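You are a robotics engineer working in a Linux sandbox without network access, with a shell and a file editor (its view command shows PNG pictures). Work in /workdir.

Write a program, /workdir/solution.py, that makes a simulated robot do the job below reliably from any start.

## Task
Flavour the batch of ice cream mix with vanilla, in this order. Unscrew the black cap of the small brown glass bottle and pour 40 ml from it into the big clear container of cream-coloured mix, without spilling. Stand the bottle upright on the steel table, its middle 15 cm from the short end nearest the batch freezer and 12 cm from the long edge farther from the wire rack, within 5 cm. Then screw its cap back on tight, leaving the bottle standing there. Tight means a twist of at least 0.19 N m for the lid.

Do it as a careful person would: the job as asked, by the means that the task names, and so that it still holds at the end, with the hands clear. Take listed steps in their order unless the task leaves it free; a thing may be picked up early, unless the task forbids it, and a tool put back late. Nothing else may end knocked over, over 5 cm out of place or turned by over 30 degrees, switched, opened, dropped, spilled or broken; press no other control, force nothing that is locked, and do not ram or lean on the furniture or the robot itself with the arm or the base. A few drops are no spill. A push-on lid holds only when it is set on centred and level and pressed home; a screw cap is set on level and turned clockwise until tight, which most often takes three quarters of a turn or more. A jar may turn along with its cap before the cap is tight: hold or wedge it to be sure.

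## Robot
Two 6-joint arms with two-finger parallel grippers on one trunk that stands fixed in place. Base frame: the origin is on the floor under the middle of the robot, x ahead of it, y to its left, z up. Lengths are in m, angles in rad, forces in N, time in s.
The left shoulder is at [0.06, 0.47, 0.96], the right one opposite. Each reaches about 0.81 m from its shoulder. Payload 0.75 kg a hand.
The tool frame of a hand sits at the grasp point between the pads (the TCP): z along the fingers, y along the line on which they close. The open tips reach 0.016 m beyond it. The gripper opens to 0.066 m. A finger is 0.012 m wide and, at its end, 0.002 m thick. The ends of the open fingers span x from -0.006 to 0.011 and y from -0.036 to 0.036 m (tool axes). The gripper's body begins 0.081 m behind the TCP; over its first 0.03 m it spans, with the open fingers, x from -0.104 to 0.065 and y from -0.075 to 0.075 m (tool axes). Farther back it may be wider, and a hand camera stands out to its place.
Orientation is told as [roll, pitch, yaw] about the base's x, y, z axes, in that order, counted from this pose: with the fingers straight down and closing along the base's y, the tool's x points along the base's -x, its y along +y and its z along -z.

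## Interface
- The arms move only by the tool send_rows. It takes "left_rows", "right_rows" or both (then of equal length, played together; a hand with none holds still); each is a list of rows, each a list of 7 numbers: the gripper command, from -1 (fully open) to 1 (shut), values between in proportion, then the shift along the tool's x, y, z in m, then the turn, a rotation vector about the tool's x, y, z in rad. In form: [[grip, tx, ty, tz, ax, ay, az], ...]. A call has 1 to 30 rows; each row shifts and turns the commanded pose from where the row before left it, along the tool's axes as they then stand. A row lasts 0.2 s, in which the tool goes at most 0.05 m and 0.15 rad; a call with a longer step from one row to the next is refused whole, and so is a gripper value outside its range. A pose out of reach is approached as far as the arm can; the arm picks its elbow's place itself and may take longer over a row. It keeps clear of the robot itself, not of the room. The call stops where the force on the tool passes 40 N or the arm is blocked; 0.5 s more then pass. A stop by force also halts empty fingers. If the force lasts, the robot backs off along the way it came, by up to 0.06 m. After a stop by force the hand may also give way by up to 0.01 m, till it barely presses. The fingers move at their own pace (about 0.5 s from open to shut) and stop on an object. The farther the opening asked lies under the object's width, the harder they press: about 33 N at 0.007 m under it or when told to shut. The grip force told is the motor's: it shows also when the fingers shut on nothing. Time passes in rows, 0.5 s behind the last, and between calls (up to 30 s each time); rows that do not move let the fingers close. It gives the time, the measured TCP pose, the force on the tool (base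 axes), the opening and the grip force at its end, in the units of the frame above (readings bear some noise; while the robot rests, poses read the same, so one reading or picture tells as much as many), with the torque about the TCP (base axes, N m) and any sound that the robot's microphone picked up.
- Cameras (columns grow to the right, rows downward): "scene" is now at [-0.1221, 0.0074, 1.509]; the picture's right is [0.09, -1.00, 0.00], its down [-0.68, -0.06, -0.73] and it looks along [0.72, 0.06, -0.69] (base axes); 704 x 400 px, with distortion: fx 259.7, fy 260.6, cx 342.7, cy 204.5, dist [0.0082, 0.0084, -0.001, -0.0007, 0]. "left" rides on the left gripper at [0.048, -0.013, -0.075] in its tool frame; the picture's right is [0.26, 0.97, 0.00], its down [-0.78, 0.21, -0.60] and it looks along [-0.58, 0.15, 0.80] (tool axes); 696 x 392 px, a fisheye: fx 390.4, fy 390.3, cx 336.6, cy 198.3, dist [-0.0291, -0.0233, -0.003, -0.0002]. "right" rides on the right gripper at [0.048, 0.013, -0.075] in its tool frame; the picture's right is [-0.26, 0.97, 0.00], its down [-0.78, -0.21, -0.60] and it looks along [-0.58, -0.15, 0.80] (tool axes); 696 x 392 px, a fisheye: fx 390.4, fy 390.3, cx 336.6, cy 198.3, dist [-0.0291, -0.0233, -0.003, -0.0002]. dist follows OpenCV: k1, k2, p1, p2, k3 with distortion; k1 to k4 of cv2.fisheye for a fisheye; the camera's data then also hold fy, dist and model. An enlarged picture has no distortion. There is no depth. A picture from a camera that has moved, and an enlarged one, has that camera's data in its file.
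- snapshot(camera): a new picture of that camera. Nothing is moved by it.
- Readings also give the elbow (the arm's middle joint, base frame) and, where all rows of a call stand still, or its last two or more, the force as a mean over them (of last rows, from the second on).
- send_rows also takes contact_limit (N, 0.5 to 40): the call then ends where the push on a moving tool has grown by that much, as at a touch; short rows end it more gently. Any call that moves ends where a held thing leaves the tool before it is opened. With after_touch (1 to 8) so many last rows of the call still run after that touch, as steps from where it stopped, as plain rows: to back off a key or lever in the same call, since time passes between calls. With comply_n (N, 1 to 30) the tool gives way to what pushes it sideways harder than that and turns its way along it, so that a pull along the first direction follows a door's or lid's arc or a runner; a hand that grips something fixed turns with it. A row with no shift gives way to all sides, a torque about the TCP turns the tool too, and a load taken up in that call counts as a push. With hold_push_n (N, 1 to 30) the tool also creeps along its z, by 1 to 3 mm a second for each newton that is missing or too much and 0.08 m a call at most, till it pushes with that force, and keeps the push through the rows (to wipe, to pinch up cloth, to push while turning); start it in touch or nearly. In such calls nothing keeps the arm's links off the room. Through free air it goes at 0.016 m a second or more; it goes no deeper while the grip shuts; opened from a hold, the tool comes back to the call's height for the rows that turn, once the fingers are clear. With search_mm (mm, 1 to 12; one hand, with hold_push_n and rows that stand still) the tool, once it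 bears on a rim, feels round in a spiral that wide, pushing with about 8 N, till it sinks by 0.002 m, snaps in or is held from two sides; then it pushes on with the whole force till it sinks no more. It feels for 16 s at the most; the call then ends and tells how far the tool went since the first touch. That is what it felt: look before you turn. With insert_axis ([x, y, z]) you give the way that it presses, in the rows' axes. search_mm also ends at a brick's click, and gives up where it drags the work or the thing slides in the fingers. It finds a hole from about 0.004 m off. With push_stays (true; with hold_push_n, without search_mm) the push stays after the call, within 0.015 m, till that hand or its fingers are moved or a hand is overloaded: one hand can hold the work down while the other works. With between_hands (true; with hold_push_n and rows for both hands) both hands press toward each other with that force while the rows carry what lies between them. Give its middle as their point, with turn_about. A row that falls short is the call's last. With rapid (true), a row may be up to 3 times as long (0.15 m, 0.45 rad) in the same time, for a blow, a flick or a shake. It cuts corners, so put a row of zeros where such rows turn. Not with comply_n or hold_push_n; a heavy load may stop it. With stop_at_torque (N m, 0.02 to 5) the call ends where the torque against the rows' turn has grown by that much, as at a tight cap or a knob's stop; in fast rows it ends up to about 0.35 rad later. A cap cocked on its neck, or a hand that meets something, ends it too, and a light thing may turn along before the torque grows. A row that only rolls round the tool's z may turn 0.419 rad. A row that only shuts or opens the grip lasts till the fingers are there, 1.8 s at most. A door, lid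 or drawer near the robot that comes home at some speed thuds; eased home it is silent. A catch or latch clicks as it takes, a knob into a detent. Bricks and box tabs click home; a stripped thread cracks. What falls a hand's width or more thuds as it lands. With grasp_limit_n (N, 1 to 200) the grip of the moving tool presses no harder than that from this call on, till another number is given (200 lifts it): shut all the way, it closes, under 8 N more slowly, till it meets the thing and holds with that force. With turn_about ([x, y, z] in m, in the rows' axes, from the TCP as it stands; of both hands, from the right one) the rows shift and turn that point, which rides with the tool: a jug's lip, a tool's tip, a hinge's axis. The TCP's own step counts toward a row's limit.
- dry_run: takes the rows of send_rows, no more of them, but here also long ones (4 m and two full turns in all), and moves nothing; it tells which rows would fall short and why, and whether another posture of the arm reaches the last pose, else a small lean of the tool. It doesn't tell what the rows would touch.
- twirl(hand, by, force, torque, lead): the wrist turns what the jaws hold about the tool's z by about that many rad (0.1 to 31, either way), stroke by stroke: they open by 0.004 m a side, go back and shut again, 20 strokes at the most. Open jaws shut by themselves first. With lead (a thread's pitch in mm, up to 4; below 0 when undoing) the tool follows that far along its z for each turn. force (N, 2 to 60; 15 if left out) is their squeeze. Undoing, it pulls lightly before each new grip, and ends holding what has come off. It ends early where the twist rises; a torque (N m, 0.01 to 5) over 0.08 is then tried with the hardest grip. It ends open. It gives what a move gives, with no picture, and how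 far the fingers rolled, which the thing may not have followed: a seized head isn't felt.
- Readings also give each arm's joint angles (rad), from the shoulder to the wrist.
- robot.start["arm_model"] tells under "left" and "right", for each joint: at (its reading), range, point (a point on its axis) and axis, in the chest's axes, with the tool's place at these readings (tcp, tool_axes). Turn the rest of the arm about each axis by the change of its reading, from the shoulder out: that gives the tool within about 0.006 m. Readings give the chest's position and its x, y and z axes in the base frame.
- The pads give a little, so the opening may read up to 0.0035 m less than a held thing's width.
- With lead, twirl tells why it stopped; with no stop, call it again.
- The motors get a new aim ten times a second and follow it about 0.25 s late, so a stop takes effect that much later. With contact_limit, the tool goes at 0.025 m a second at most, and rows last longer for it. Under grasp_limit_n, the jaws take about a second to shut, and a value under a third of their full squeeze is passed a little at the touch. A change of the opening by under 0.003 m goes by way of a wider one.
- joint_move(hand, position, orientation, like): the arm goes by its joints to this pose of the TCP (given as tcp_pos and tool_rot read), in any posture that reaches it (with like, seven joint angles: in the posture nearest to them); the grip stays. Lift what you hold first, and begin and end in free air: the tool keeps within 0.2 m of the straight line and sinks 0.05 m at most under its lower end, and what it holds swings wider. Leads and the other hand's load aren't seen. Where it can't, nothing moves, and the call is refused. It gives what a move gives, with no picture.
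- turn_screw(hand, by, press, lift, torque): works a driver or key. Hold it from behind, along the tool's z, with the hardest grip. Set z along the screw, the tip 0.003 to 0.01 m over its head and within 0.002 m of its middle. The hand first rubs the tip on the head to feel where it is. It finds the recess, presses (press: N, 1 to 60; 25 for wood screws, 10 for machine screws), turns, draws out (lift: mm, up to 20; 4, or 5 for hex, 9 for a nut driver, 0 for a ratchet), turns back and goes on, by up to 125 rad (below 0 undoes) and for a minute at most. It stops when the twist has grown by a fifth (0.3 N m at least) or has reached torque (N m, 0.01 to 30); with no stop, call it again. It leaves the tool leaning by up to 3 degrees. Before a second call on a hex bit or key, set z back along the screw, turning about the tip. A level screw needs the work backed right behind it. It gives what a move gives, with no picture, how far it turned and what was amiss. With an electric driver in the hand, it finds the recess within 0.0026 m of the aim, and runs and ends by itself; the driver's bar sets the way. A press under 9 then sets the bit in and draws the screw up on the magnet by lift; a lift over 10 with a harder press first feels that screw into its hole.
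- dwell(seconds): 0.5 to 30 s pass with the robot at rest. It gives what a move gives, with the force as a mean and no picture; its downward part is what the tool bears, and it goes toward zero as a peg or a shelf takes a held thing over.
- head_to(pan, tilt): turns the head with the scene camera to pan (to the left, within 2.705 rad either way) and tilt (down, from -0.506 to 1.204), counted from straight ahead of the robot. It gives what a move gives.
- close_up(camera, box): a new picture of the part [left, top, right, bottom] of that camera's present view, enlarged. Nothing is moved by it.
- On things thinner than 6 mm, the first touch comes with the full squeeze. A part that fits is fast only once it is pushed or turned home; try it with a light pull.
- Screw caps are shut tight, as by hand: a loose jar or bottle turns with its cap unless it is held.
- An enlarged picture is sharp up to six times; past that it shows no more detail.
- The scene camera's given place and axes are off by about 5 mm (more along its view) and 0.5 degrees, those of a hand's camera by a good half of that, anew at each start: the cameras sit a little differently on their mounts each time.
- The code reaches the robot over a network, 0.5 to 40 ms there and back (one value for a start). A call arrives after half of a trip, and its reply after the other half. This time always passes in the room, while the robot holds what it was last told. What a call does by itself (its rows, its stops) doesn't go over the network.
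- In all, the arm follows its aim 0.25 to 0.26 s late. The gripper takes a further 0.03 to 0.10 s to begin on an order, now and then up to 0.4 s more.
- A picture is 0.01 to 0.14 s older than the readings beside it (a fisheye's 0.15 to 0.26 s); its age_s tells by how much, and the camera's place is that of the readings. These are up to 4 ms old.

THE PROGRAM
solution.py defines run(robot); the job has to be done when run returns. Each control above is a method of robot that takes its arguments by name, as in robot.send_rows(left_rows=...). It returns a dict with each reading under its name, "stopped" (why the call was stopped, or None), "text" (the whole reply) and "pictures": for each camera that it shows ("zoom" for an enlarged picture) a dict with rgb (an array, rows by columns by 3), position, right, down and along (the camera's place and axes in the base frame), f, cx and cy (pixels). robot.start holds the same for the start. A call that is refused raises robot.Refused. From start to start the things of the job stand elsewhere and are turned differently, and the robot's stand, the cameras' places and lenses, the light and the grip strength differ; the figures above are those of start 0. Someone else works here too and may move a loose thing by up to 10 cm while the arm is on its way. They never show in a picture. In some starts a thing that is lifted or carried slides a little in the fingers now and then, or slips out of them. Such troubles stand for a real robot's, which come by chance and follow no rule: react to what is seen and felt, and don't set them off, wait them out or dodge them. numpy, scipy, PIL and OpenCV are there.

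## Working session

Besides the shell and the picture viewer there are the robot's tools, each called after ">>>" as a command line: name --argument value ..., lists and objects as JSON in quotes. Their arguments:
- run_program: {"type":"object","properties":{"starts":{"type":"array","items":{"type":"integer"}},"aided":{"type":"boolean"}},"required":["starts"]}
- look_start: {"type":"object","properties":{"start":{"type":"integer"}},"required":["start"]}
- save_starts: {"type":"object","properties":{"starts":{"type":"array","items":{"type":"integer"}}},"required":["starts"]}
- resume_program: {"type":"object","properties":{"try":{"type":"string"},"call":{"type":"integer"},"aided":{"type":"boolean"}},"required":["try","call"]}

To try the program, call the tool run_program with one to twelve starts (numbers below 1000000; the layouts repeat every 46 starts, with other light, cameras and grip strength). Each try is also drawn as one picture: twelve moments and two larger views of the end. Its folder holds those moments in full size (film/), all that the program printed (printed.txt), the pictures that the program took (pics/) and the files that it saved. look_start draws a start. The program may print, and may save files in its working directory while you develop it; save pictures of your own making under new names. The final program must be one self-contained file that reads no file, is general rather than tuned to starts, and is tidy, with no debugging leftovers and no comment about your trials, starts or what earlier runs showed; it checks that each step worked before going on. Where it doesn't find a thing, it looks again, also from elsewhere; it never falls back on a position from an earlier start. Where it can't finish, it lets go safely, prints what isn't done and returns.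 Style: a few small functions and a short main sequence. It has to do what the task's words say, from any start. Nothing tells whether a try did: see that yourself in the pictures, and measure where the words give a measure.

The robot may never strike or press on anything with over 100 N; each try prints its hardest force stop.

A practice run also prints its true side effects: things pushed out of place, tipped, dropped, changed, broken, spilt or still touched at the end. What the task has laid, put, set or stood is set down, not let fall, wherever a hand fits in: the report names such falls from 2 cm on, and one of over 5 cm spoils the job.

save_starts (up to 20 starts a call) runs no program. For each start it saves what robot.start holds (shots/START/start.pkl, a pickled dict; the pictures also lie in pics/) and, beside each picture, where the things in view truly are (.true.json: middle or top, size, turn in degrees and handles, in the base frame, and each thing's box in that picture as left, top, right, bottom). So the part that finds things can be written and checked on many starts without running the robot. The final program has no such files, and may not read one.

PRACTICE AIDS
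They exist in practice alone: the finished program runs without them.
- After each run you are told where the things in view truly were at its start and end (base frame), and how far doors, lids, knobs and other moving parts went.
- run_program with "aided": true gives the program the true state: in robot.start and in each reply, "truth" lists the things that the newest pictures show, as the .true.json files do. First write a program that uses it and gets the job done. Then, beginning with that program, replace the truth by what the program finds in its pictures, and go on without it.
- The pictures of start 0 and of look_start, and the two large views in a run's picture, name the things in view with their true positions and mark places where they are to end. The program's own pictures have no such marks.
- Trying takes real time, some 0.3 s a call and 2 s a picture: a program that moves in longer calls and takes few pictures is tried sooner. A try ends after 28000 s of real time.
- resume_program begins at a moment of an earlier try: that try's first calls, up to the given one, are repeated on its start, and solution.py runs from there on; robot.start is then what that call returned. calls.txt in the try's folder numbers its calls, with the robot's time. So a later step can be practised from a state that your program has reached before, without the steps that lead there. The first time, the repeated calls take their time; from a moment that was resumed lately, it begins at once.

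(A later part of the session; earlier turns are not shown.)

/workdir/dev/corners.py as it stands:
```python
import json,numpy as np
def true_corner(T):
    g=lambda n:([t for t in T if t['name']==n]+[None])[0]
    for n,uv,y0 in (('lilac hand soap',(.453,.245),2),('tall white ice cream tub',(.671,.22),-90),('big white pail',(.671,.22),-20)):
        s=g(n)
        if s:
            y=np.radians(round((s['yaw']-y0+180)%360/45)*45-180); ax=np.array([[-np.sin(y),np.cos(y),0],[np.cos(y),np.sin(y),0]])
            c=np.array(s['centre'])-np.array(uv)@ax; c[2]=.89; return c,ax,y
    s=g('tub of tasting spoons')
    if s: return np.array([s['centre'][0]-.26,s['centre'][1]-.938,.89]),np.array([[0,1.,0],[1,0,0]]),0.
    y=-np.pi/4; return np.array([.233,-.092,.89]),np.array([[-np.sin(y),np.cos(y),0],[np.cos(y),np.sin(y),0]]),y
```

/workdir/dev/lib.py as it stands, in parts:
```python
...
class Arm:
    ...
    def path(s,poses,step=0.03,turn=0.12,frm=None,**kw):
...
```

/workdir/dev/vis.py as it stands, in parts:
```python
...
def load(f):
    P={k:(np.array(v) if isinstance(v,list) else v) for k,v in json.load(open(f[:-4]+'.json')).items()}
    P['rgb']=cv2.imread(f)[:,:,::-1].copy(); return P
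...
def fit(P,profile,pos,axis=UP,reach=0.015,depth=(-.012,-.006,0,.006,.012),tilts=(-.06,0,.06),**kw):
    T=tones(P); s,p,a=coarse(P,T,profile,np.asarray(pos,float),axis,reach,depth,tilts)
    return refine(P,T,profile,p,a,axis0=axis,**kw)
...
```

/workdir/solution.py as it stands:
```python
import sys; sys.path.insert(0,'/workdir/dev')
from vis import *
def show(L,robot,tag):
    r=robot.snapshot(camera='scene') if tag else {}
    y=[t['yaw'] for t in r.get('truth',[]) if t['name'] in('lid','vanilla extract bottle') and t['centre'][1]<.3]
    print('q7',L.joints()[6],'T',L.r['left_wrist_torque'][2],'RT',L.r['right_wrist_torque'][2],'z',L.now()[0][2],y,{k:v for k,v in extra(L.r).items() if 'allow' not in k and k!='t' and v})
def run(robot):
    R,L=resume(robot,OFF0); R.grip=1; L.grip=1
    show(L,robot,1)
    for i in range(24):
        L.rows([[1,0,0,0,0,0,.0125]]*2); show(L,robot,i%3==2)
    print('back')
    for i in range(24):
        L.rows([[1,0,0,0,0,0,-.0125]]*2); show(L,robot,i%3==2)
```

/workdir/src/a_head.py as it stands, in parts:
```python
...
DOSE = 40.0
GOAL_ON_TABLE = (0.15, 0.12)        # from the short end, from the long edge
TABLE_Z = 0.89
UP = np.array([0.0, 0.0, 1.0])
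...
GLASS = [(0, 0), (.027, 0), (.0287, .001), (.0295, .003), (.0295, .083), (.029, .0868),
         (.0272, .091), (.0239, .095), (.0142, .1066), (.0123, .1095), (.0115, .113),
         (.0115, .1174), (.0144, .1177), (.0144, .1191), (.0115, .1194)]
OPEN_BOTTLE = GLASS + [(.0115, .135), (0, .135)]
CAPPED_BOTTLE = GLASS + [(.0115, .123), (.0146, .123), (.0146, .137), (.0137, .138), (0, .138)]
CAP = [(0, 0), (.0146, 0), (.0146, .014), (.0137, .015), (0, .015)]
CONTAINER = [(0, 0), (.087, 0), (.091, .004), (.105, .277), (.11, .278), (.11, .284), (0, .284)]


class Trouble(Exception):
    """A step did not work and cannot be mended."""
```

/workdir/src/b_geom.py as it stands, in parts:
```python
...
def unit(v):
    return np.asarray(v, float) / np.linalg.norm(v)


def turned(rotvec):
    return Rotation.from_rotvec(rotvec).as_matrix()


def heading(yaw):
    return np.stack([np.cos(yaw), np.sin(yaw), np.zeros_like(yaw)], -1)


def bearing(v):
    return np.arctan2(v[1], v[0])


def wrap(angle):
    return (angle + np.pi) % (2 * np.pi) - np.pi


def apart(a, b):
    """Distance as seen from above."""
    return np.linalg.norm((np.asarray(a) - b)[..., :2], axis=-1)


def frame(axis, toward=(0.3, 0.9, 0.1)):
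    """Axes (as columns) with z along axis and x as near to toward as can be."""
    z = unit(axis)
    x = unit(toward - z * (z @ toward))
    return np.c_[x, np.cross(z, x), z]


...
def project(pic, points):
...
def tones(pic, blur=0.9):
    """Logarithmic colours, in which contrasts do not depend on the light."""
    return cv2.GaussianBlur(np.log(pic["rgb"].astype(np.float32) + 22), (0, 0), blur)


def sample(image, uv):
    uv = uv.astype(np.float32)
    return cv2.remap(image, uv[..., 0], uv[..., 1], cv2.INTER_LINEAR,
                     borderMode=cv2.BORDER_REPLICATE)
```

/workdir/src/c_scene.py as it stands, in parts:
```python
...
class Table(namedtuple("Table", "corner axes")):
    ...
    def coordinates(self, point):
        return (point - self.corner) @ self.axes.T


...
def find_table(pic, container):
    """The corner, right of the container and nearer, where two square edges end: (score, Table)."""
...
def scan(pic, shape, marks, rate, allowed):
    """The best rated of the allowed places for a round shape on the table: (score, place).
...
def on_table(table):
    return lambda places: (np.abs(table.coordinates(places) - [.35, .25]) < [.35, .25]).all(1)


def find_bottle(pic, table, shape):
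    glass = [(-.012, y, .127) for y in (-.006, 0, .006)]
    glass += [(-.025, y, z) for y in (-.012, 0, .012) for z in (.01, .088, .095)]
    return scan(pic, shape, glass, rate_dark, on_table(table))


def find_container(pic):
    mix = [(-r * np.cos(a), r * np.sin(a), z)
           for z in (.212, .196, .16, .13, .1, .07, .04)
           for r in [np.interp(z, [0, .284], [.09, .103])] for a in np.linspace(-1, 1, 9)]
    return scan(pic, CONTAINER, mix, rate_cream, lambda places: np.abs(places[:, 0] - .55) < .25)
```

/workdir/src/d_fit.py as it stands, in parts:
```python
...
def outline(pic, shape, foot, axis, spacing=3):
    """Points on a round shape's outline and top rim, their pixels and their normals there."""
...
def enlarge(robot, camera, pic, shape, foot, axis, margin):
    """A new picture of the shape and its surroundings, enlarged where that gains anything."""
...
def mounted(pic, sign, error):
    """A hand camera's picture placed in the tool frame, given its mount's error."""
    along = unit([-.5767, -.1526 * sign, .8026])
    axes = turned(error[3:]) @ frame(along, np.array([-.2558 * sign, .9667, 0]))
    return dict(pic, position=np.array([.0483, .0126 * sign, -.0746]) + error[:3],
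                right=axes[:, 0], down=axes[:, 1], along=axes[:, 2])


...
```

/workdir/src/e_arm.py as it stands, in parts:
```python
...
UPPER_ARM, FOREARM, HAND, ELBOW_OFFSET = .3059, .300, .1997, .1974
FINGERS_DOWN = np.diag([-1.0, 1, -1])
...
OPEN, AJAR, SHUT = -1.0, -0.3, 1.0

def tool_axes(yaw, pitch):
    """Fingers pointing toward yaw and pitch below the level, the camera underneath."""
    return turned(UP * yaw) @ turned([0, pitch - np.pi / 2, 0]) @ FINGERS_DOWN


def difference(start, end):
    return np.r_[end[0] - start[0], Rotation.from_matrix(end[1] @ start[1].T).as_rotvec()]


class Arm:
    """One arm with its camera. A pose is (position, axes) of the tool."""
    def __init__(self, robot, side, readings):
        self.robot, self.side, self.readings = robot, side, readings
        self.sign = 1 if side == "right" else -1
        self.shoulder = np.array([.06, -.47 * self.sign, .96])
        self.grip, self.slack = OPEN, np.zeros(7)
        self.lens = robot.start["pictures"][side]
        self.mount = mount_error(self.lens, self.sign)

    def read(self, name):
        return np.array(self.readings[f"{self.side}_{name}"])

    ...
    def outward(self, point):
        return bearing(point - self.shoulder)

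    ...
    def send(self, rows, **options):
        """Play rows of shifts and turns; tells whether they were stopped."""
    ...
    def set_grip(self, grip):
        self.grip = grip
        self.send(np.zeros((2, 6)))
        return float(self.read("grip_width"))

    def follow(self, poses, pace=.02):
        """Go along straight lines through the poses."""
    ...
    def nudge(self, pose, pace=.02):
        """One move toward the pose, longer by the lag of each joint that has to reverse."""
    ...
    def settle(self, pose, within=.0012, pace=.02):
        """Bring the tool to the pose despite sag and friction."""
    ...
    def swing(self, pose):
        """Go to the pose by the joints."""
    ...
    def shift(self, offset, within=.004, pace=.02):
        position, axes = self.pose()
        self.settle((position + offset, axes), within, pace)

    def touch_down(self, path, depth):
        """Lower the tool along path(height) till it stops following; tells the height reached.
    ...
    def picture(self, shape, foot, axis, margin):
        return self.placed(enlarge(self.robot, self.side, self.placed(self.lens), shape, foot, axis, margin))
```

View /workdir/pics/m.png

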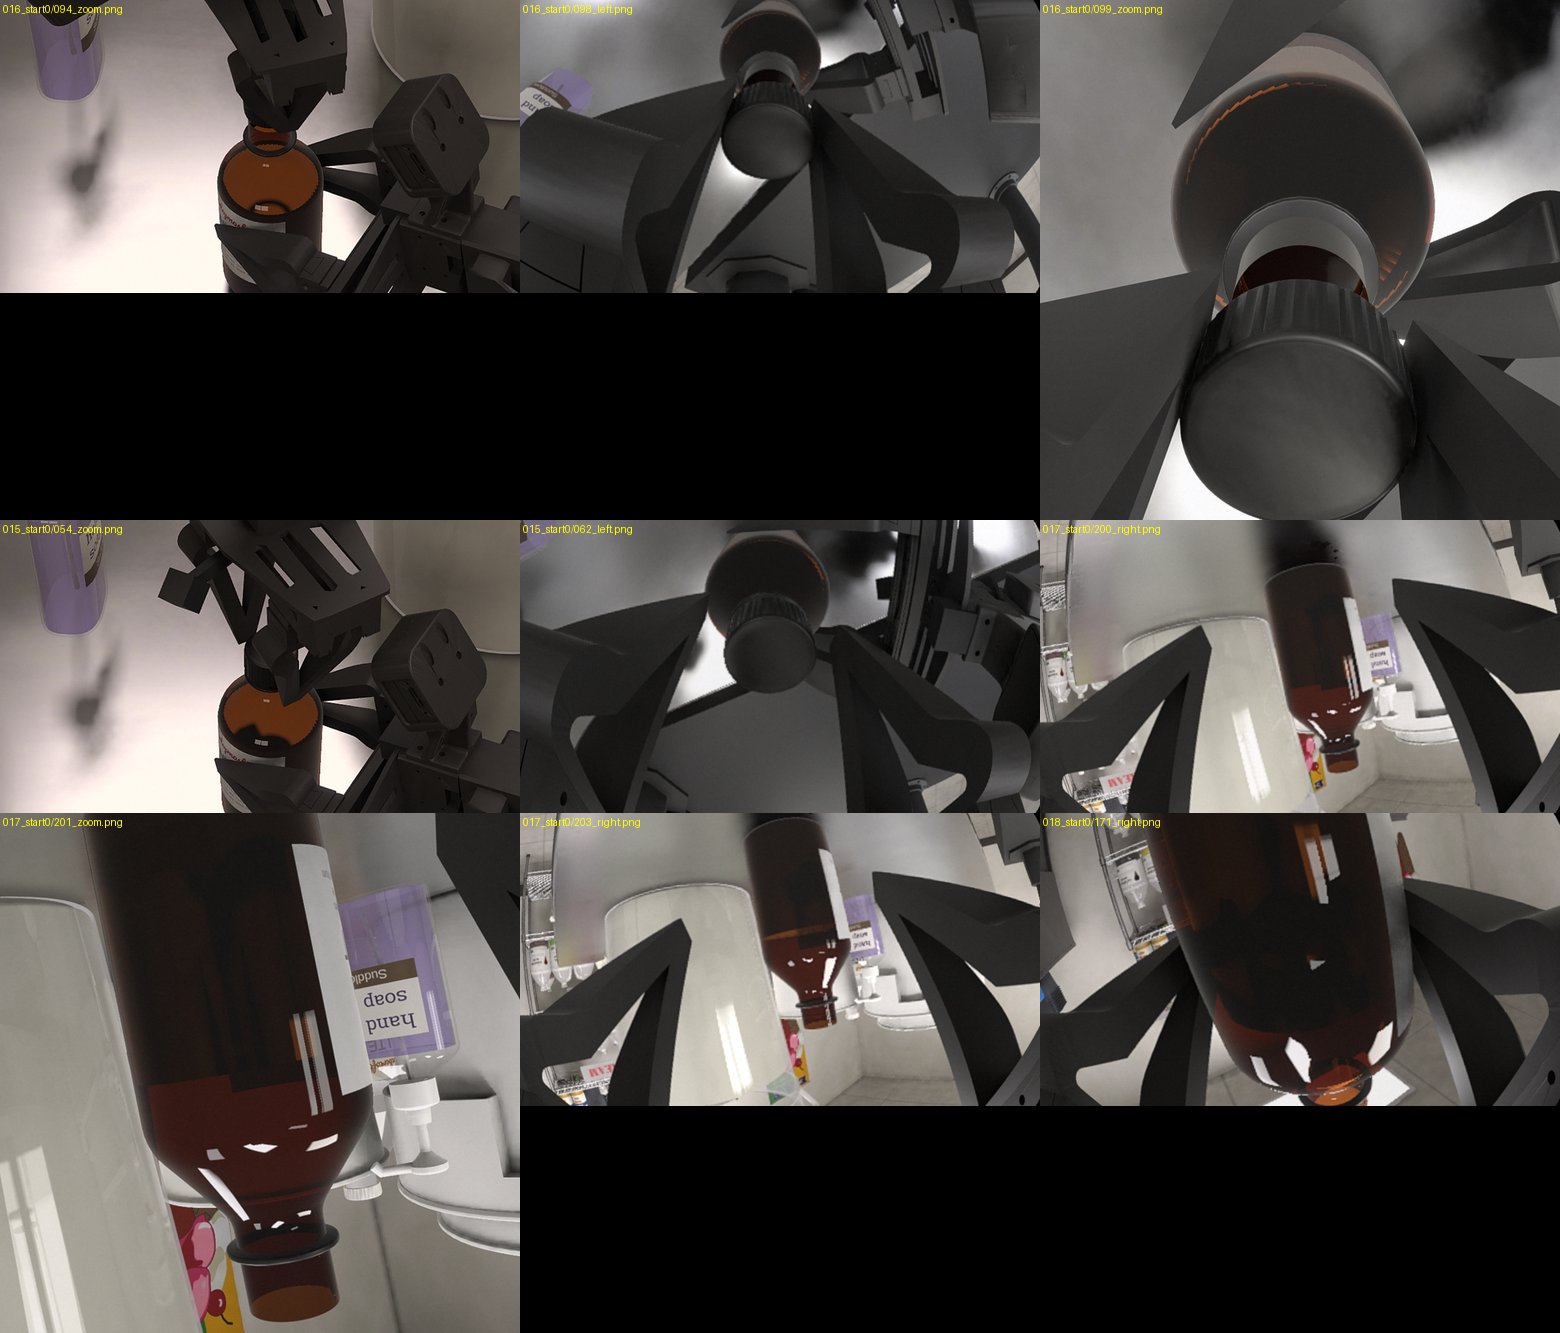

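```bash
cd /workdir && cat > src/d2_bottle.py <<'EOF'


# ---------------------------------------------------------------- the bottle's label and contents

def label_bearing(pic, foot):
    """The direction in which the label faces; where none of it shows, that is away from the eye."""
    grey, near = tones(pic).mean(2), bearing(pic["position"] - foot)
    around = near + np.linspace(-1.15, 1.15, 41)
    wall = foot + .0295 * heading(around)[:, None] + UP * np.linspace(.035, .068, 15)[:, None]
    glass = foot + .0295 * heading(around)[:, None] + UP * np.linspace(.008, .014, 3)[:, None]
    bright = np.percentile(sample(grey, project(pic, wall)), 70, axis=1)
    bright -= np.percentile(sample(grey, project(pic, glass)), 30)
    middles = near + np.linspace(-np.pi, np.pi, 72, endpoint=False)
    covered = np.abs(wrap(middles[:, None] - around)) < LABEL_WIDTH / 2
    score = covered @ np.clip(bright - .55, -.25, .25)
    return bearing(heading(middles[score > score.max() - .3]).sum(0))


def liquid_surface(pic, foot, axis):
    """The liquid's level in the bottle, the true upward direction, and how clear the line is.

    Above the level the glass glows red; below it, it is all but black.
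    """
    axes = frame(axis, pic["position"] - foot)
    around, heights = np.linspace(-.75, .75, 61), np.arange(.045, .095, .0002)
    slopes = np.linspace(-.15, .15, 31)
    red, green = np.moveaxis(tones(pic, 1.2), 2, 0)[:2]
    scores = []
    for slope in slopes:
        z = heights[:, None] + slope * BORE * np.sin(around)
        wall = (np.interp(z, *np.array(GLASS).T[::-1]) - WALL)[..., None] * heading(around)
        uv = project(pic, foot + (wall + UP * z[..., None]) @ axes.T)
        steps = [(np.roll(v, -3, 0) - np.roll(v, 3, 0))[3:-3]
                 for v in (sample(red, uv), sample(red - green, uv))]
        step = np.maximum(np.minimum(steps[0], 1.5 * steps[1]), 0)
        scores.append((step / (step + .15)).mean(1))
    i, j = np.unravel_index(np.argmax(scores), np.shape(scores))
    return heights[j + 3], unit(axis - slopes[i] * axes[:, 1]), scores[i][j]


def contents(level, tilt=1e-6):
    """The volume in the bottle under a surface that meets its axis at level."""
    z = np.arange(.003, LIP, .0001)
    r = np.interp(z, *np.array(GLASS).T[::-1]) - WALL
    chord = np.clip((z - level) / (r * np.tan(tilt)), -1, 1)
    return (r * r * (np.arccos(chord) - chord * np.sqrt(1 - chord ** 2))).sum() * 100


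def tilt_keeping(volume):
    """The tilt at which the bottle holds just that much."""
    tilts = np.radians(np.arange(89, 50, -1))
    return np.interp(volume, [contents(LIP - .0095 * np.tan(t), t) for t in tilts], tilts)
EOF
python3 - <<'EOF'
import re
s=open('/workdir/src/a_head.py').read()
s=s.replace('''CONTAINER = [(0, 0), (.087, 0), (.091, .004), (.105, .277), (.11, .278), (.11, .284), (0, .284)]
''','''CONTAINER = [(0, 0), (.087, 0), (.091, .004), (.105, .277), (.11, .278), (.11, .284), (0, .284)]
LIP, WALL, BORE, LABEL_WIDTH = .135, .002, .0275, np.radians(145)
''')
open('/workdir/src/a_head.py','w').write(s)
EOF
cat dev/tscene.py; cat > dev/build.py <<'EOF'
import glob,sys
parts=sorted(glob.glob('/workdir/src/[a-z]*.py'), key=lambda p:p.split('/')[-1].replace('_','0',1))
def source(): return ''.join(open(p).read() for p in parts)
if __name__=='__main__':
    s=source()
    for extra in sys.argv[1:]: s+='\n\n'+open(f'/workdir/dev/{extra}.py').read()
    open('/workdir/solution.py','w').write(s); print([p.split('/')[-1] for p in parts], s.count('\n'),'lines')
EOF
cat > dev/tlabel.py <<'EOF'
import sys,pickle,json,glob; sys.path.insert(0,'/workdir/dev')
import build; exec(build.source())
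for s in map(int,sys.argv[1:]):
    S=pickle.load(open(f'/workdir/shots/{s}/start.pkl','rb')); pic=S['pictures']['scene']
    T=json.load(open(glob.glob(f'/workdir/shots/{s}/pics/*scene.true.json')[0])); T=T['things'] if isinstance(T,dict) else T
    b=[t for t in T if 'vanilla' in t['name']][0]; f=np.array([*b['centre'][:2],TABLE_Z])
    foot,ax,q=fit(pic,CAPPED_BOTTLE,f,UP,.02,.01,.001)
    near=bearing(pic['position']-foot); tl=np.radians(b['yaw']-90)
    print(s,'q %.2f'%q,np.round((foot-f)*1000),'label rel eye %4.0f err %4.0f'%(np.degrees(wrap(tl-near)),np.degrees(wrap(label_bearing(pic,foot)-tl))))
EOF
./par dev/tlabel.py
```

```text
import pickle,json,time,sys
sys.path.insert(0,'/workdir/dev')
from corners import *
src=''.join(open(f'/workdir/src/{n}.py').read() for n in ('a_head','b_geom','c_scene'))
src=src.replace("        i = np.unravel_index(score.argmax(), score.shape)\n","        i = np.unravel_index(score.argmax(), score.shape)\n        FAR.append((score*(apart(middle+offset,TC)>.04)).max())\n")
src=src.replace("        if score.max() > best[0]:\n","        FAR.append((score-9*(apart(places,TC)<.045)).max())\n        if score.max() > best[0]:\n")
exec(src)
for i in (map(int,sys.argv[1:]) if sys.argv[1:] else range(34)):
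    P=pickle.load(open(f'shots/{i}/start.pkl','rb'))['pictures']['scene']
    T=json.load(open(f'shots/{i}/pics/000_scene.true.json'))['things']
    g=lambda n:np.array([t for t in T if t['name']==n][0]['centre'])
    c,ax,y=true_corner(T); t0=time.time()
    TC=g('clear mix container'); FAR=[]; qc,k=find_container(P); fc=max(FAR)
    TC=c; FAR=[]; q,tb=find_table(P,k); ft=max(FAR)
    TC=g('vanilla extract bottle'); FAR=[]; qb,b=find_bottle(P,tb,CAPPED_BOTTLE); fb=max(FAR)
    m=lambda v:np.round(v[:2]*1000).astype(int)
    eg=tb.point(.15,.12)-c-np.array([.15,.12])@ax
    print(i,'table %.2f/%.2f'%(q,ft),'yaw %.0f'%np.degrees(bearing(tb.axes[1])-y),'goal',m(eg),'rel',m(eg-(b-TC)),'| bottle %.2f/%.2f'%(qb,fb),m(b-TC),'| cont %.2f/%.2f'%(qc,fc),m(k-g('clear mix container')),'t %.1f'%(time.time()-t0),flush=True)
0 q 0.96 [ 0. -4. -0.] label rel eye  -60 err    3
1 q 0.98 [ 3. -5. -0.] label rel eye  -22 err   17
2 q 0.96 [ 7. -0. -0.] label rel eye   -5 err    5
3 q 1.00 [-2.  2. -0.] label rel eye   42 err   -2
4 q 0.88 [-5. -1. -0.] label rel eye  -76 err    3
5 q 0.68 [-4.  4. -0.] label rel eye   83 err  -11
6 q 0.94 [-4. -9. -0.] label rel eye -105 err    2
7 q 0.90 [-6. -4. -0.] label rel eye   85 err   -2
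8 q 0.88 [-1.  3. -0.] label rel eye -149 err  -31
9 q 0.93 [ 4. -3. -0.] label rel eye   88 err   -3
10 q 0.94 [-0.  4. -0.] label rel eye   12 err  -12
11 q 0.96 [ 2. -4. -0.] label rel eye   16 err  -16
12 q 0.91 [ 2. -5. -0.] label rel eye   62 err   -2
13 q 0.72 [-4. -4. -0.] label rel eye  112 err  -10
14 q 0.96 [-4. -3. -0.] label rel eye  -20 err   20
15 q 0.86 [16. -2.  0.] label rel eye   37 err   -2
16 q 1.00 [ 8. -7.  0.] label rel eye  163 err   20
17 q 0.98 [-2. -2. -0.] label rel eye    4 err   -4
18 q 0.78 [ 7. -2.  0.] label rel eye -132 err    9
19 q 0.78 [-7.  4. -0.] label rel eye  -43 err   10
20 q 0.81 [ 3. -5. -0.] label rel eye  124 err   -4
21 q 0.93 [-3.  1. -0.] label rel eye  152 err   26
22 q 0.83 [ 1. -2. -0.] label rel eye -143 err   13
23 q 0.80 [-3.  8. -0.] label rel eye -156 err  -77
24 q 0.98 [ 7. -6. -0.] label rel eye  153 err   35
25 q 0.96 [-1.  4. -0.] label rel eye   46 err   -4
26 q 0.77 [ 3.  4. -0.] label rel eye -107 err    2
27 q 0.98 [ 8. -2. -0.] label rel eye   77 err   -2
28 q 0.92 [ 1.  3. -0.] label rel eye  -92 err   -0
29 q 0.87 [-7. -5. -0.] label rel eye -119 err    4
30 q 0.96 [ 1. -1. -0.] label rel eye  157 err   18
31 q 0.93 [ 5. -4. -0.] label rel eye  113 err   -0
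32 q 0.96 [-4. -3. -0.] label rel eye -151 err  -79
33 q 0.76 [12. 11.  0.] label rel eye  178 err   -6
```

```bash
cd /workdir && python3 - <<'EOF'
s=open('src/e_arm.py').read()
s=s.replace('''def tool_axes(yaw, pitch):
    """Fingers pointing toward yaw and pitch below the level, the camera underneath."""
    return turned(UP * yaw) @ turned([0, pitch - np.pi / 2, 0]) @ FINGERS_DOWN


''','')
s=s.replace('''        self.grip, self.slack = OPEN, np.zeros(7)
''','''        self.grip, self.slack = OPEN, np.zeros(7)
        self.load, self.up = None, UP
''')
open('src/e_arm.py','w').write(s)
EOF
cat > src/f_pose.py <<'EOF'


# ---------------------------------------------------------------- poses and approaches

Hold = namedtuple("Hold", "shape foot axis")        # a thing's place in the tool frame
PITCH = np.radians(12)
SIDE_AXIS = -np.array([np.cos(PITCH), 0, np.sin(PITCH)])
SIDE_FOOT = -.062 * SIDE_AXIS - [0, 0, .003]


def side_yaw(arm, point):
    """The fingers point away from the shoulder; close to it, the wrist has to stand aside."""
    return arm.outward(point) + np.clip((.47 - apart(point, arm.shoulder)) * 4.2, 0, .55)


def side_pose(arm, foot, up, gap=0.0, hold=Hold(None, SIDE_FOOT, SIDE_AXIS)):
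    """The pose that holds a bottle by its body, or stands short of that by gap."""
    ahead = heading(side_yaw(arm, foot + up * .062))
    pitch = np.arcsin(up @ ahead) - np.arcsin(hold.axis[2])
    axes = frame(ahead * np.cos(pitch) - UP * np.sin(pitch), -up)
    return foot - axes @ (hold.foot + [0, 0, gap]), axes


def top_pose(arm, top, up, turn, gap=0.0):
    """The pose that holds a cap from above, the hand's motor turned that far from outward."""
    position, ahead = top + up * (.003 + gap), heading(arm.outward(top))
    axes = frame(-up, -heading(arm.outward(top) + turn))
    for _ in range(40):
        if np.linalg.norm(position - HAND * axes[:, 2] - arm.shoulder) > .598:
            axes = turned(np.cross(ahead, UP) * .01) @ axes
    return position, axes


def hand_turn(arm):
    position, axes = arm.pose()
    return wrap(bearing(-axes[:, 0]) - arm.outward(position))


def free_turns(arm, place, container):
    """The widest range in which the hand turns over a place with its motor clear of the container."""
    turns = np.linspace(-2.8, 2.8, 57)
    room = apart(place + .107 * heading(arm.outward(place) + turns), container) - .165
    runs = np.split(turns, np.flatnonzero(room < min(0, np.median(room))))
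    return max(runs, key=len)[[1, -1]]


def fold(arm, yaw, hold=Hold(None, SIDE_FOOT, SIDE_AXIS)):
    """Draw the hand in, level and high above everything on the table, and point it toward yaw."""
    pitch = -np.arcsin(hold.axis[2])
    for ahead in heading(np.array([arm.read("joint angles")[0] * arm.sign, yaw])):
        axes = frame(ahead * np.cos(pitch) - UP * np.sin(pitch), -UP)
        pose = arm.shoulder + ahead * .36 + UP * .38, axes
        if np.linalg.norm(difference(arm.pose(), pose)) > .08:
            arm.swing(pose)


def hover(arm, top, turn):
    """Bring the hand, fingers down, to well above a cap's or a bottle's top."""
    fold(arm, arm.outward(top))
    arm.swing(top_pose(arm, arm.shoulder + .3 * heading(arm.outward(top)) + UP * .2, UP, turn))
    arm.swing(top_pose(arm, top * [1, 1, 0] + UP * (TABLE_Z + .22), UP, turn))


def withdraw(arm):
    """Take the hand out of the way, first straight off what it was at."""
    position, axes = arm.pose()
    if position[2] < 1.2 and axes[2, 2] < -.7:
        above = position * [1, 1, 0] + UP * max(position[2] + .05, TABLE_Z + .2)
        arm.settle(top_pose(arm, above, UP, hand_turn(arm)), .02)
        arm.swing(top_pose(arm, arm.shoulder + .3 * heading(arm.outward(above)) + UP * .24, UP,
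                           hand_turn(arm)))
    elif position[2] < 1.2:
        back = np.clip(apart(position, arm.shoulder) - .33, .11, .18)
        arm.follow([(position - axes[:, 2] * back * share, axes) for share in (.3, 1)], .015)
    fold(arm, .3 * arm.sign)


def close_in(arm, shape, foot, up, pose_at, gaps, lean=.06):
    """Go through the gaps toward a thing, looking at each; tells its foot and axis as last seen."""
    for gap, reach in zip(gaps, (.03, .008, .005)):
        arm.settle(pose_at(foot, up, gap), .004)
        foot, up, seen = fit(arm.picture(shape, foot, up, reach + .01), shape, foot, up, reach, lean)
        if seen < .3:
            raise Trouble(f"the {arm.side} camera does not see the thing where it was")
    return foot, up


def grip(arm, width):
    if abs(arm.set_grip(SHUT) - width) > .005:
        raise Trouble(f"the {arm.side} hand has not got hold")


def look_at_load(arm, reach):
    """Measure anew how the load sits in the fingers; returns the picture, in the tool frame."""
    shape, foot, axis = arm.load
    pic = mounted(arm.robot.snapshot(camera=arm.side)["pictures"][arm.side], arm.sign, arm.mount)
    foot, axis, seen = fit(pic, shape, foot, axis, reach)
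    if seen > .3:
        arm.load = Hold(shape, foot, axis)
    return pic


def twist(arm, angle, lead=0.0, pace=.25, **options):
    """Roll the hand clockwise, following a thread of that lead; tells whether it was stopped."""
    count = int(abs(angle) / pace) + 1
    return arm.send([np.array([0, 0, lead / (2 * np.pi), 0, 0, 1]) * angle / count] * count, **options)


def regrip(arm, turn):
    arm.set_grip(AJAR)
    twist(arm, hand_turn(arm) - turn, pace=.35)
    grip(arm, CAP_WIDTH)
EOF
cat > src/g_job.py <<'EOF'


# ---------------------------------------------------------------- the job

class Job:
    """What is known of the table, and the steps. Each step starts by looking, with both hands away."""

    def __init__(self, robot):
        self.robot, self.readings = robot, dict(robot.start)
        self.arms = [Arm(robot, side, self.readings) for side in ("right", "left")]
        self.worker = self.helper = self.table = self.container = self.bottle = None
        self.cap = self.full = None
        self.shape, self.poured, self.offset = CAPPED_BOTTLE, 0.0, np.zeros(3)

    def views(self):
        """Pictures from the head, each further one with the head turned otherwise."""
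        yield self.robot.snapshot(camera="scene")["pictures"]["scene"]
        for pan, tilt in ((-.45, .8), (.35, .8), (0, .75)):
            self.readings.update(self.robot.head_to(pan=pan, tilt=tilt))
            yield self.robot.snapshot(camera="scene")["pictures"]["scene"]

    def spot(self, pic, shape, expected):
        """A thing's foot, looked for where expected and then all over; and an enlarged picture."""
        for guess in ([expected] if expected is not None else []) + [None]:
            if guess is None:
                score, guess = find_cap(pic, self.table, self.bottle) if shape is CAP else (
                    find_bottle(pic, self.table, shape))
                if score < .25:
                    break
            zoom = enlarge(self.robot, "scene", pic, shape, guess, UP, .025)
            foot, _, seen = fit(zoom, shape, guess, UP, .015, lean=.005, rise=.0005)
            if seen > .5:
                return foot, zoom
        return None, None

    def locate(self, shape, expected):
        for pic in self.views():
            foot, zoom = self.spot(pic, shape, expected)
            if foot is not None:
                return foot, zoom
        raise Trouble(f"the {'cap' if shape is CAP else 'bottle'} is not to be seen standing")

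    def locate_container(self):
        for pic in self.views():
            score, place = find_container(pic, self.container)
            if score > 1.1:
                self.container = place
                return pic
        raise Trouble("the container of mix is not to be seen")

    def survey(self):
        self.locate_container()
        for pic in self.views():
            score, self.table = find_table(pic, self.container)
            if score > .6:
                goal = self.table.point(*GOAL_ON_TABLE)
                self.worker, self.helper = sorted(self.arms, key=lambda a: apart(goal, a.shoulder))
                return
        raise Trouble("the table's corner is not to be seen")

    def places(self):
        return self.table.point(*np.meshgrid(np.arange(.04, .34, .004), np.arange(.04, .24, .004))
                                ).reshape(-1, 3)

    def awkwardness(self, places):
        """How far places lie outside the clear patch where both hands can work on the bottle."""
        along, inward = self.table.coordinates(places).T
        near, far = apart(places, self.worker.shoulder), apart(places, self.helper.shoulder)
        return np.maximum([.06 - along, along - .3, .05 - inward, inward - .16, .37 - near,
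                           2 * (near - .505), .52 - far, far - .745,
                           .22 - apart(places, self.container)], 0).sum(0)

    def handy_place(self, near, within):
        places = self.places()
        places = places[apart(places, near) < within]
        return places[np.argmin(self.awkwardness(places) + .1 * apart(places, near))]

    def goal(self):
        return self.handy_place(self.table.point(*GOAL_ON_TABLE), .027)

    def cap_place(self):
        """A free place for the cap, off the worker's ways to the bottle and to its goal."""
        places, arm = self.places(), self.worker
        along, inward = self.table.coordinates(places).T
        room = [apart(places, self.container) - .2, along - .03, .31 - along, inward - .03,
                .53 - apart(places, arm.shoulder), apart(places, arm.shoulder) - .22]
        for foot in (self.bottle, self.goal()):
            way = foot - np.arange(0, .3, .01)[:, None] * heading(side_yaw(arm, foot))
            room += [apart(places, foot) - .125, apart(places[:, None], way).min(1) - .065]
        return places[np.min(room, 0).argmax()]

    def hold_bottle(self, arm):
        """Grip the standing bottle by its body."""
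        fold(arm, arm.outward(self.bottle))
        position, axes = side_pose(arm, self.bottle, UP, .11)
        arm.swing((position + UP * .1, axes))
        seen = self.spot(next(self.views()), self.shape, self.bottle)[0]
        if seen is not None and apart(seen, self.bottle) > .02:
            raise Trouble("the bottle has been moved")
        foot, up = close_in(arm, self.shape, self.bottle, UP,
                            lambda *at: side_pose(arm, *at), (.11, .06, .025))
        arm.settle(side_pose(arm, foot, up), pace=.01)
        grip(arm, BOTTLE_WIDTH)
        return foot, up

    def lift_bottle(self, arm):
        foot, up = self.hold_bottle(arm)
        back = turned(-UP * arm.outward(foot))
        self.offset, arm.up = back @ (foot - self.bottle), back @ up
        arm.load = Hold(self.shape, SIDE_FOOT, SIDE_AXIS)
        arm.shift(UP * .025, .008, .008)

    def stand_bottle(self, arm, place):
        """Take the held bottle to a place, low over the table or else round by above; set it down."""
        def pose_at(point, height):
            ahead = turned(UP * arm.outward(point))
            return side_pose(arm, point + ahead @ self.offset + UP * height, ahead @ arm.up, 0, arm.load)

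        if arm.pose()[0][2] > TABLE_Z + .2:
            fold(arm, arm.outward(place), arm.load)
            arm.swing(pose_at(place, .07))
        else:
            for point in np.linspace(self.bottle, place, int(apart(self.bottle, place) / .08) + 2)[1:]:
                arm.settle(pose_at(point, .028), .015, .015)
        look_at_load(arm, .008)
        arm.settle(pose_at(place, .016), .004, .01)
        if arm.touch_down(lambda height: pose_at(place, height), .025) < -.025:
            raise Trouble("the bottle does not meet the table")
        self.bottle, arm.load = place, None
        arm.set_grip(OPEN)
        withdraw(arm)

    def carry_bottle(self, wrong, target):
        """Move the bottle to target() for as long as its place is wrong; returns a picture of it."""
        for _ in range(4):
            self.locate_container()
            self.bottle, zoom = self.locate(self.shape, self.bottle)
            if not wrong():
                return zoom
            spans = [apart(np.array([self.bottle, target()]), a.shoulder) for a in self.arms]
            arm = self.arms[np.argmin([max(s.max() - .73, .4 - s.min(), 0) for s in spans])]
            self.lift_bottle(arm)
            self.stand_bottle(arm, target())
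        raise Trouble("the bottle does not stay where it is put")

    def lay_cap(self):
        """Set the held cap down on a free place of the table."""
        arm, place = self.worker, self.cap_place()
        turns = np.linspace(*free_turns(arm, place, self.container), 30)
        motors = place + .1 * heading(arm.outward(place) + turns)
        room = np.minimum(apart(motors, self.container) - .11, apart(motors, self.bottle) - .03)
        turn, up = turns[room.argmax()], turned(UP * arm.outward(place)) @ self.top_up
        top = place + UP * (.015 + self.top_rise)
        arm.settle(top_pose(arm, top + UP * .17, up, hand_turn(arm)), .015)
        arm.settle(top_pose(arm, top + UP * .17, up, turn), .015)
        arm.settle(top_pose(arm, top, up, turn, .016), .004)
        if arm.touch_down(lambda height: top_pose(arm, top, up, turn, height), .025) < -.025:
            raise Trouble("the cap does not meet the table")
        self.cap, arm.load = place, None
        arm.set_grip(OPEN)
        withdraw(arm)

    def unscrew(self):
        arm = self.worker
        zoom = self.carry_bottle(lambda: self.awkwardness(self.bottle) > .02,
                                 lambda: self.handy_place(self.bottle, 1))
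        first, last = free_turns(arm, self.bottle, self.container)
        away = wrap(side_yaw(arm, self.bottle) - label_bearing(zoom, self.bottle))
        away = np.sign(away) * np.clip(abs(away) - .25, 0, last - first)
        turn = first if away >= 0 else last
        hover(arm, self.bottle, turn)
        foot, up = close_in(arm, self.shape, self.bottle, UP,
                            lambda f, u, gap: top_pose(arm, f + u * .138, u, turn, gap), (.06, .025))
        arm.settle(top_pose(arm, foot + up * .138, up, turn), pace=.01)
        grip(arm, CAP_WIDTH)
        self.top_up, self.top_rise = turned(-UP * arm.outward(foot)) @ up, foot[2] - TABLE_Z
        twist(arm, -away)           # the label must not hide the liquid from the pouring hand
        self.hold_bottle(self.helper)
        for stroke in range(1, 10):
            regrip(arm, first)
            twist(arm, first - last, LEAD)
            if stroke * (last - first) > 5.5 and self.cap_comes_off():
                break
        else:
            raise Trouble("the cap does not come off")
        self.shape, arm.load = OPEN_BOTTLE, Hold(CAP, UP * .018, -UP)
        arm.settle(top_pose(arm, foot + up * .138, up, last, .04), .008)
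        self.helper.set_grip(OPEN)
        withdraw(self.helper)
        self.lay_cap()

    def cap_comes_off(self):
        before = self.worker.pose()
        gap = before[0][2] - self.helper.pose()[0][2]
        self.worker.nudge((before[0] - before[1][:, 2] * .018, before[1]), .004)
        rise = self.worker.pose()[0][2] - self.helper.pose()[0][2] - gap
        if rise > .011 and self.worker.read("grip_width") > CAP_WIDTH - .005:
            return True
        self.worker.set_grip(AJAR)
        self.worker.settle(before)
        return False

    def pouring_pose(self):
        """Upright over the container, so far to one side that the mouth tips to its middle."""
        arm = self.worker
        span = apart(self.container, arm.shoulder)
        yaw = arm.outward(self.container) - arm.sign * .06 / span
        foot = arm.shoulder * [1, 1, 0] + min(span - .015, .69) * heading(yaw) + UP * (TABLE_Z + .318)
        return side_pose(arm, foot, turned(UP * yaw) @ arm.up, 0, arm.load)

    def tip(self, tilt, up):
        """Roll the bottle to a tilt from up, let it run and right it; tells the tilt reached."""
        arm = self.worker
        axes, rolls = arm.pose()[1], np.arange(0, 1.7, .002) * -arm.sign
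        tilts = np.arccos(turned(rolls[:, None] * UP) @ arm.load.axis @ up)
        roll = rolls[np.argmin(np.abs(tilts - tilt))]
        twist(arm, roll + arm.sign * .15, pace=.15)
        twist(arm, -arm.sign * .15, pace=.03)
        self.readings.update(self.robot.dwell(seconds=3))
        reached = np.arccos(arm.pose()[1] @ arm.load.axis @ axes @ up)
        twist(arm, -roll, pace=.15)
        return reached

    def pour(self):
        arm, lag, reached = self.worker, 0.0, None
        self.carry_bottle(lambda: not .3 < apart(self.bottle, arm.shoulder) < .74, self.goal)
        self.lift_bottle(arm)
        fold(arm, arm.outward(self.container), arm.load)
        for _ in range(12):
            self.locate_container()
            pose = self.pouring_pose()
            if apart(arm.pose()[0], pose[0]) > .03:
                arm.swing((pose[0] + UP * .03, pose[1]))
            arm.settle(pose, .006)
            self.readings.update(self.robot.dwell(seconds=1))
            level, up, clear = liquid_surface(look_at_load(arm, .005), *arm.load[1:])
            if clear < .2:
                raise Trouble("the liquid's level is not to be seen")
            left = contents(level)
            self.full = self.full or left
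            gained, self.poured = self.full - left - self.poured, self.full - left
            if self.poured > DOSE - 2:
                return
            if reached is not None:
                lag = reached - tilt_keeping(left) if gained > 2 else (
                    max(lag, reached - tilt_keeping(left)) + .01)
            portion = DOSE - self.poured
            portion *= np.interp(portion, [8, DOSE], [1, .55])
            reached = self.tip(tilt_keeping(left - portion) + lag, up)
        raise Trouble("the vanilla does not run")

    def stand(self):
        if self.worker.load:
            self.locate_container()
            self.stand_bottle(self.worker, self.goal())
        goal = self.table.point(*GOAL_ON_TABLE)
        self.carry_bottle(lambda: apart(self.bottle, goal) > .038 or apart(self.bottle, self.goal()) > .02,
                          self.goal)

    def take_cap(self):
        arm = self.worker
        self.cap = self.locate(CAP, self.cap)[0]
        turns = np.linspace(*free_turns(arm, self.cap, self.container), 30)
        motors = self.cap + .1 * heading(arm.outward(self.cap) + turns)
        room = np.minimum(apart(motors, self.container) - .11, apart(motors, self.bottle) - .03)
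        turn, up = turns[room.argmax()], turned(UP * arm.outward(self.cap)) @ self.top_up
        hover(arm, self.cap, turn)
        foot, _ = close_in(arm, CAP, self.cap + UP * self.top_rise, up,
                           lambda f, _, gap: top_pose(arm, f + up * .015, up, turn, gap), (.06, .025), .01)
        arm.settle(top_pose(arm, foot + up * .015, up, turn), pace=.005)
        grip(arm, CAP_WIDTH)
        arm.load = Hold(CAP, UP * .018, -UP)
        arm.settle(top_pose(arm, foot + UP * .19, up, turn), .01)

    def set_cap(self, turn):
        """Lower the held cap onto the neck, till it sits there and not on the rim."""
        arm = self.worker
        foot, up = self.bottle + UP * self.top_rise, turned(UP * arm.outward(self.bottle)) @ self.top_up

        def pose_at(foot, up, gap):
            position, axes = top_pose(arm, foot + up * .141, up, turn, gap)
            return position + axes @ (UP * .018 - arm.load.foot), axes

        arm.settle(top_pose(arm, arm.pose()[0], up, turn), .015)
        for _ in range(4):
            arm.settle(pose_at(foot, up, .045), .01)
            look_at_load(arm, .004)
            foot, up = close_in(arm, OPEN_BOTTLE, foot, up, pose_at, (.045, .03))
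            arm.settle(pose_at(foot, up, .016), .0008, .005)
            if arm.touch_down(lambda height: pose_at(foot, up, height), .012) < .005:
                arm.load = None
                return
        raise Trouble("the cap does not go onto the neck")

    def screw_on(self):
        arm = self.worker
        self.stand()
        self.take_cap()
        self.hold_bottle(self.helper)
        last, first = free_turns(arm, self.bottle, self.container)
        self.set_cap(first)
        for _ in range(8):
            if twist(arm, hand_turn(arm) - last, LEAD, .12, stop_at_torque=.25) and self.snug(first, last):
                return
            regrip(arm, first)
        raise Trouble("the cap does not get tight")

    def snug(self, first, last):
        """Turn on by small steps till the cap stands firm against the hand."""
        arm, torques = self.worker, []
        if hand_turn(arm) - last < .7:
            regrip(arm, first)
        while len(torques) < 24 and not twist(arm, .03):
            torques.append(arm.read("wrist_torque")[2])
            if min(torques[-2:]) > .45 and len(torques) > 1:
                return True
        return np.median(torques[-5:] or [0]) > .3

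    def let_go(self):
        """Set down what is held, open both hands and take them away."""
        for arm in sorted(self.arms, key=lambda a: (a.load is not None, a.pose()[1][2, 2])):
            if arm.load and arm.read("grip_width") > .02:
                self.lay_cap() if arm.load.shape is CAP else self.stand_bottle(arm, self.goal())
            arm.load = None
            arm.set_grip(OPEN)
            withdraw(arm)


def run(robot):
    job = Job(robot)
    steps = [("find the things", job.survey), ("unscrew the cap", job.unscrew),
             ("pour the vanilla", job.pour), ("stand the bottle at its place", job.stand),
             ("screw the cap on", job.screw_on)]
    job.let_go()
    for _, step in steps:
        step()
    job.let_go()
EOF
python3 - <<'EOF'
s=open('/workdir/src/a_head.py').read()
s=s.replace('''LIP, WALL, BORE, LABEL_WIDTH = .135, .002, .0275, np.radians(145)
''','''LIP, WALL, BORE, LABEL_WIDTH = .135, .002, .0275, np.radians(145)
BOTTLE_WIDTH, CAP_WIDTH, LEAD = .056, .027, .004        # as the gripper reads them; the thread's
''')
open('/workdir/src/a_head.py','w').write(s)
s=open('/workdir/src/c_scene.py').read()
s=s.replace('''def find_container(pic):
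''','''def find_cap(pic, table, bottle):
    top = [(x, y, .015) for x in (-.006, .006) for y in (-.006, .006)]
    hidden = bottle + np.linspace(0, .29, 12)[:, None] * (bottle - pic["position"]) * [1, 1, 0]
    return scan(pic, CAP, top, rate_dark, lambda places: on_table(table)(places) & (
        apart(places[:, None], hidden).min(1) > .04))


def find_container(pic, before):
''').replace('''    return scan(pic, CONTAINER, mix, rate_cream, lambda places: np.abs(places[:, 0] - .55) < .25)''','''    return scan(pic, CONTAINER, mix, rate_cream, lambda places: (
        np.abs(places[:, 0] - .55) < .25 if before is None else apart(places, before) < .14))''')
open('/workdir/src/c_scene.py','w').write(s)
EOF
cat > dev/debug.py <<'EOF'
import pickle as _pk, sys as _sys
_n=[0]; _R={}
def _f(v,n=3): return np.round(np.asarray(v,float),n).tolist()
def _t(): return '[%5.1f #%d]'%(_R['job'].readings['t'] if 'job' in _R else 0,_R.get('calls',0))
_fit=fit
def fit(pic,shape,foot,axis,reach,lean=.06,rise=.02,**kw):
    r=_fit(pic,shape,foot,axis,reach,lean,rise,**kw); _n[0]+=1
    name={id(CAP):'cap',id(OPEN_BOTTLE):'open',id(CAPPED_BOTTLE):'capped'}.get(id(shape),'?')
    who=_sys._getframe(1).f_code.co_name
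    print(_t(),'  fit',_n[0],who,name,'q %.2f'%r[2],'foot',_f(r[0],4),'d mm',_f((r[0]-foot)*1e3,1),'axis',_f(r[1]))
    im=np.ascontiguousarray(pic['rgb'][:,:,::-1]); im=(255*(im/255.)**.6).astype(np.uint8)
    for u,v in outline(pic,shape,r[0],r[1],6)[1]: cv2.circle(im,(int(round(u)),int(round(v))),1,(0,255,0),-1)
    cv2.imwrite('f%03d_%s.jpg'%(_n[0],who),im)
    _pk.dump((dict(pic,rgb=cv2.imencode('.png',pic['rgb'])[1]),name,foot,axis,reach,lean,rise,r),open('f%03d_%s.pkl'%(_n[0],who),'wb'))
    return r
def _wrap(name,show):
    f=globals()[name]
    def g(*a,**k):
        r=f(*a,**k); print(_t(),' ',name,show(r,*a)); return r
    globals()[name]=g
_wrap('liquid_surface',lambda r,*a:'level %.4f up %s clear %.2f vol %.1f'%(r[0],_f(r[1]),r[2],contents(r[0])))
_wrap('label_bearing',lambda r,*a:'%.0f (yaw %.0f)'%(np.degrees(r),np.degrees(wrap(r+np.pi/2))))
for _name in ('find_container','find_bottle','find_cap'): _wrap(_name,lambda r,*a:'%.2f %s'%(r[0],r[1] if r[1] is None else _f(r[1])))
_wrap('find_table',lambda r,*a:'%.2f goal %s'%(r[0],_f(r[1].point(*GOAL_ON_TABLE))))
_wrap('twist',lambda r,arm,angle,*a:'%.2f -> turn %.2f z %.4f T %.2f w %.4f %s'%(angle,hand_turn(arm),arm.pose()[0][2],arm.read('wrist_torque')[2],arm.read('grip_width'),r or ''))
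_wrap('free_turns',lambda r,*a:_f(r,2))
def _meth(cls,name,show=None,enter=False):
    f=getattr(cls,name)
    def g(s,*a,**k):
        if cls is Job: _R['job']=s
        if enter: print(_t(),name.upper(),*[x.side if isinstance(x,Arm) else _f(x) if isinstance(x,np.ndarray) else '' for x in a])
        c=_R.get('calls',0); r=f(s,*a,**k)
        if show: print(_t(),' ',name,show(r,s,*a),'(%d)'%(_R.get('calls',0)-c))
        return r
    setattr(cls,name,g)
def _err(r,s,pose,*a):
    e=difference(pose,s.pose()); return '%s %s err %s %s q %s'%(s.side[0],_f(pose[0]),_f(e[:3]*1e3,1),_f(np.degrees(e[3:]),1),_f(s.read('joint angles'),2))
_meth(Arm,'settle',_err); _meth(Arm,'swing',_err)
_meth(Arm,'set_grip',lambda r,s,g:'%s %.1f w %.4f F %.0f'%(s.side[0],g,r,s.read('gripper_force')))
_meth(Arm,'touch_down',lambda r,s,*a:'%s %.4f at %s'%(s.side[0],r,_f(s.pose()[0],4)))
for _name in [n for n in vars(Job) if n in 'survey unscrew pour stand screw_on let_go hold_bottle lift_bottle stand_bottle lay_cap take_cap set_cap snug'.split()]: _meth(Job,_name,enter=True)
_meth(Job,'tip',lambda r,s,t,u:'aim %.1f reached %.1f poured before %.1f'%(np.degrees(t),np.degrees(r),s.poured))
_meth(Job,'cap_comes_off',lambda r,s:r)
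_meth(Job,'cap_place',lambda r,s:_f(r))
class _Spy:
    def __init__(s,robot): s._r=robot
    def __getattr__(s,name):
        f=getattr(s._r,name)
        if name in('start','Refused'): return f
        def g(*a,**k):
            _R['calls']=_R.get('calls',0)+1; r=f(*a,**k)
            if r.get('stopped'): print(_t(),'  STOPPED',name,r['stopped'])
            for key in r:
                if 'sound' in key or 'hear' in key:
                    if r[key]: print(_t(),'  SOUND',r[key])
            if k.get('camera')=='scene' and name=='snapshot':
                for t in r.get('truth',[]):
                    if t['name'] in('lid','vanilla extract bottle','clear mix container') and t['centre'][2]<1.45 and not(t['name']=='lid' and t['size'][0]>.05):
                        print('        TRUE',t['name'][:7],t['centre'],'yaw',t['yaw'],'tilt',t['tilt'])
            return r
        return g
_run=run
def run(robot): _run(_Spy(robot))
EOF
python3 dev/build.py debug && python3 -c "import solution"
```

```text
['a_head.py', 'b_geom.py', 'c_scene.py', 'd_fit.py', 'd2_bottle.py', 'e_arm.py', 'f_pose.py', 'g_job.py'] 1110 lines
```

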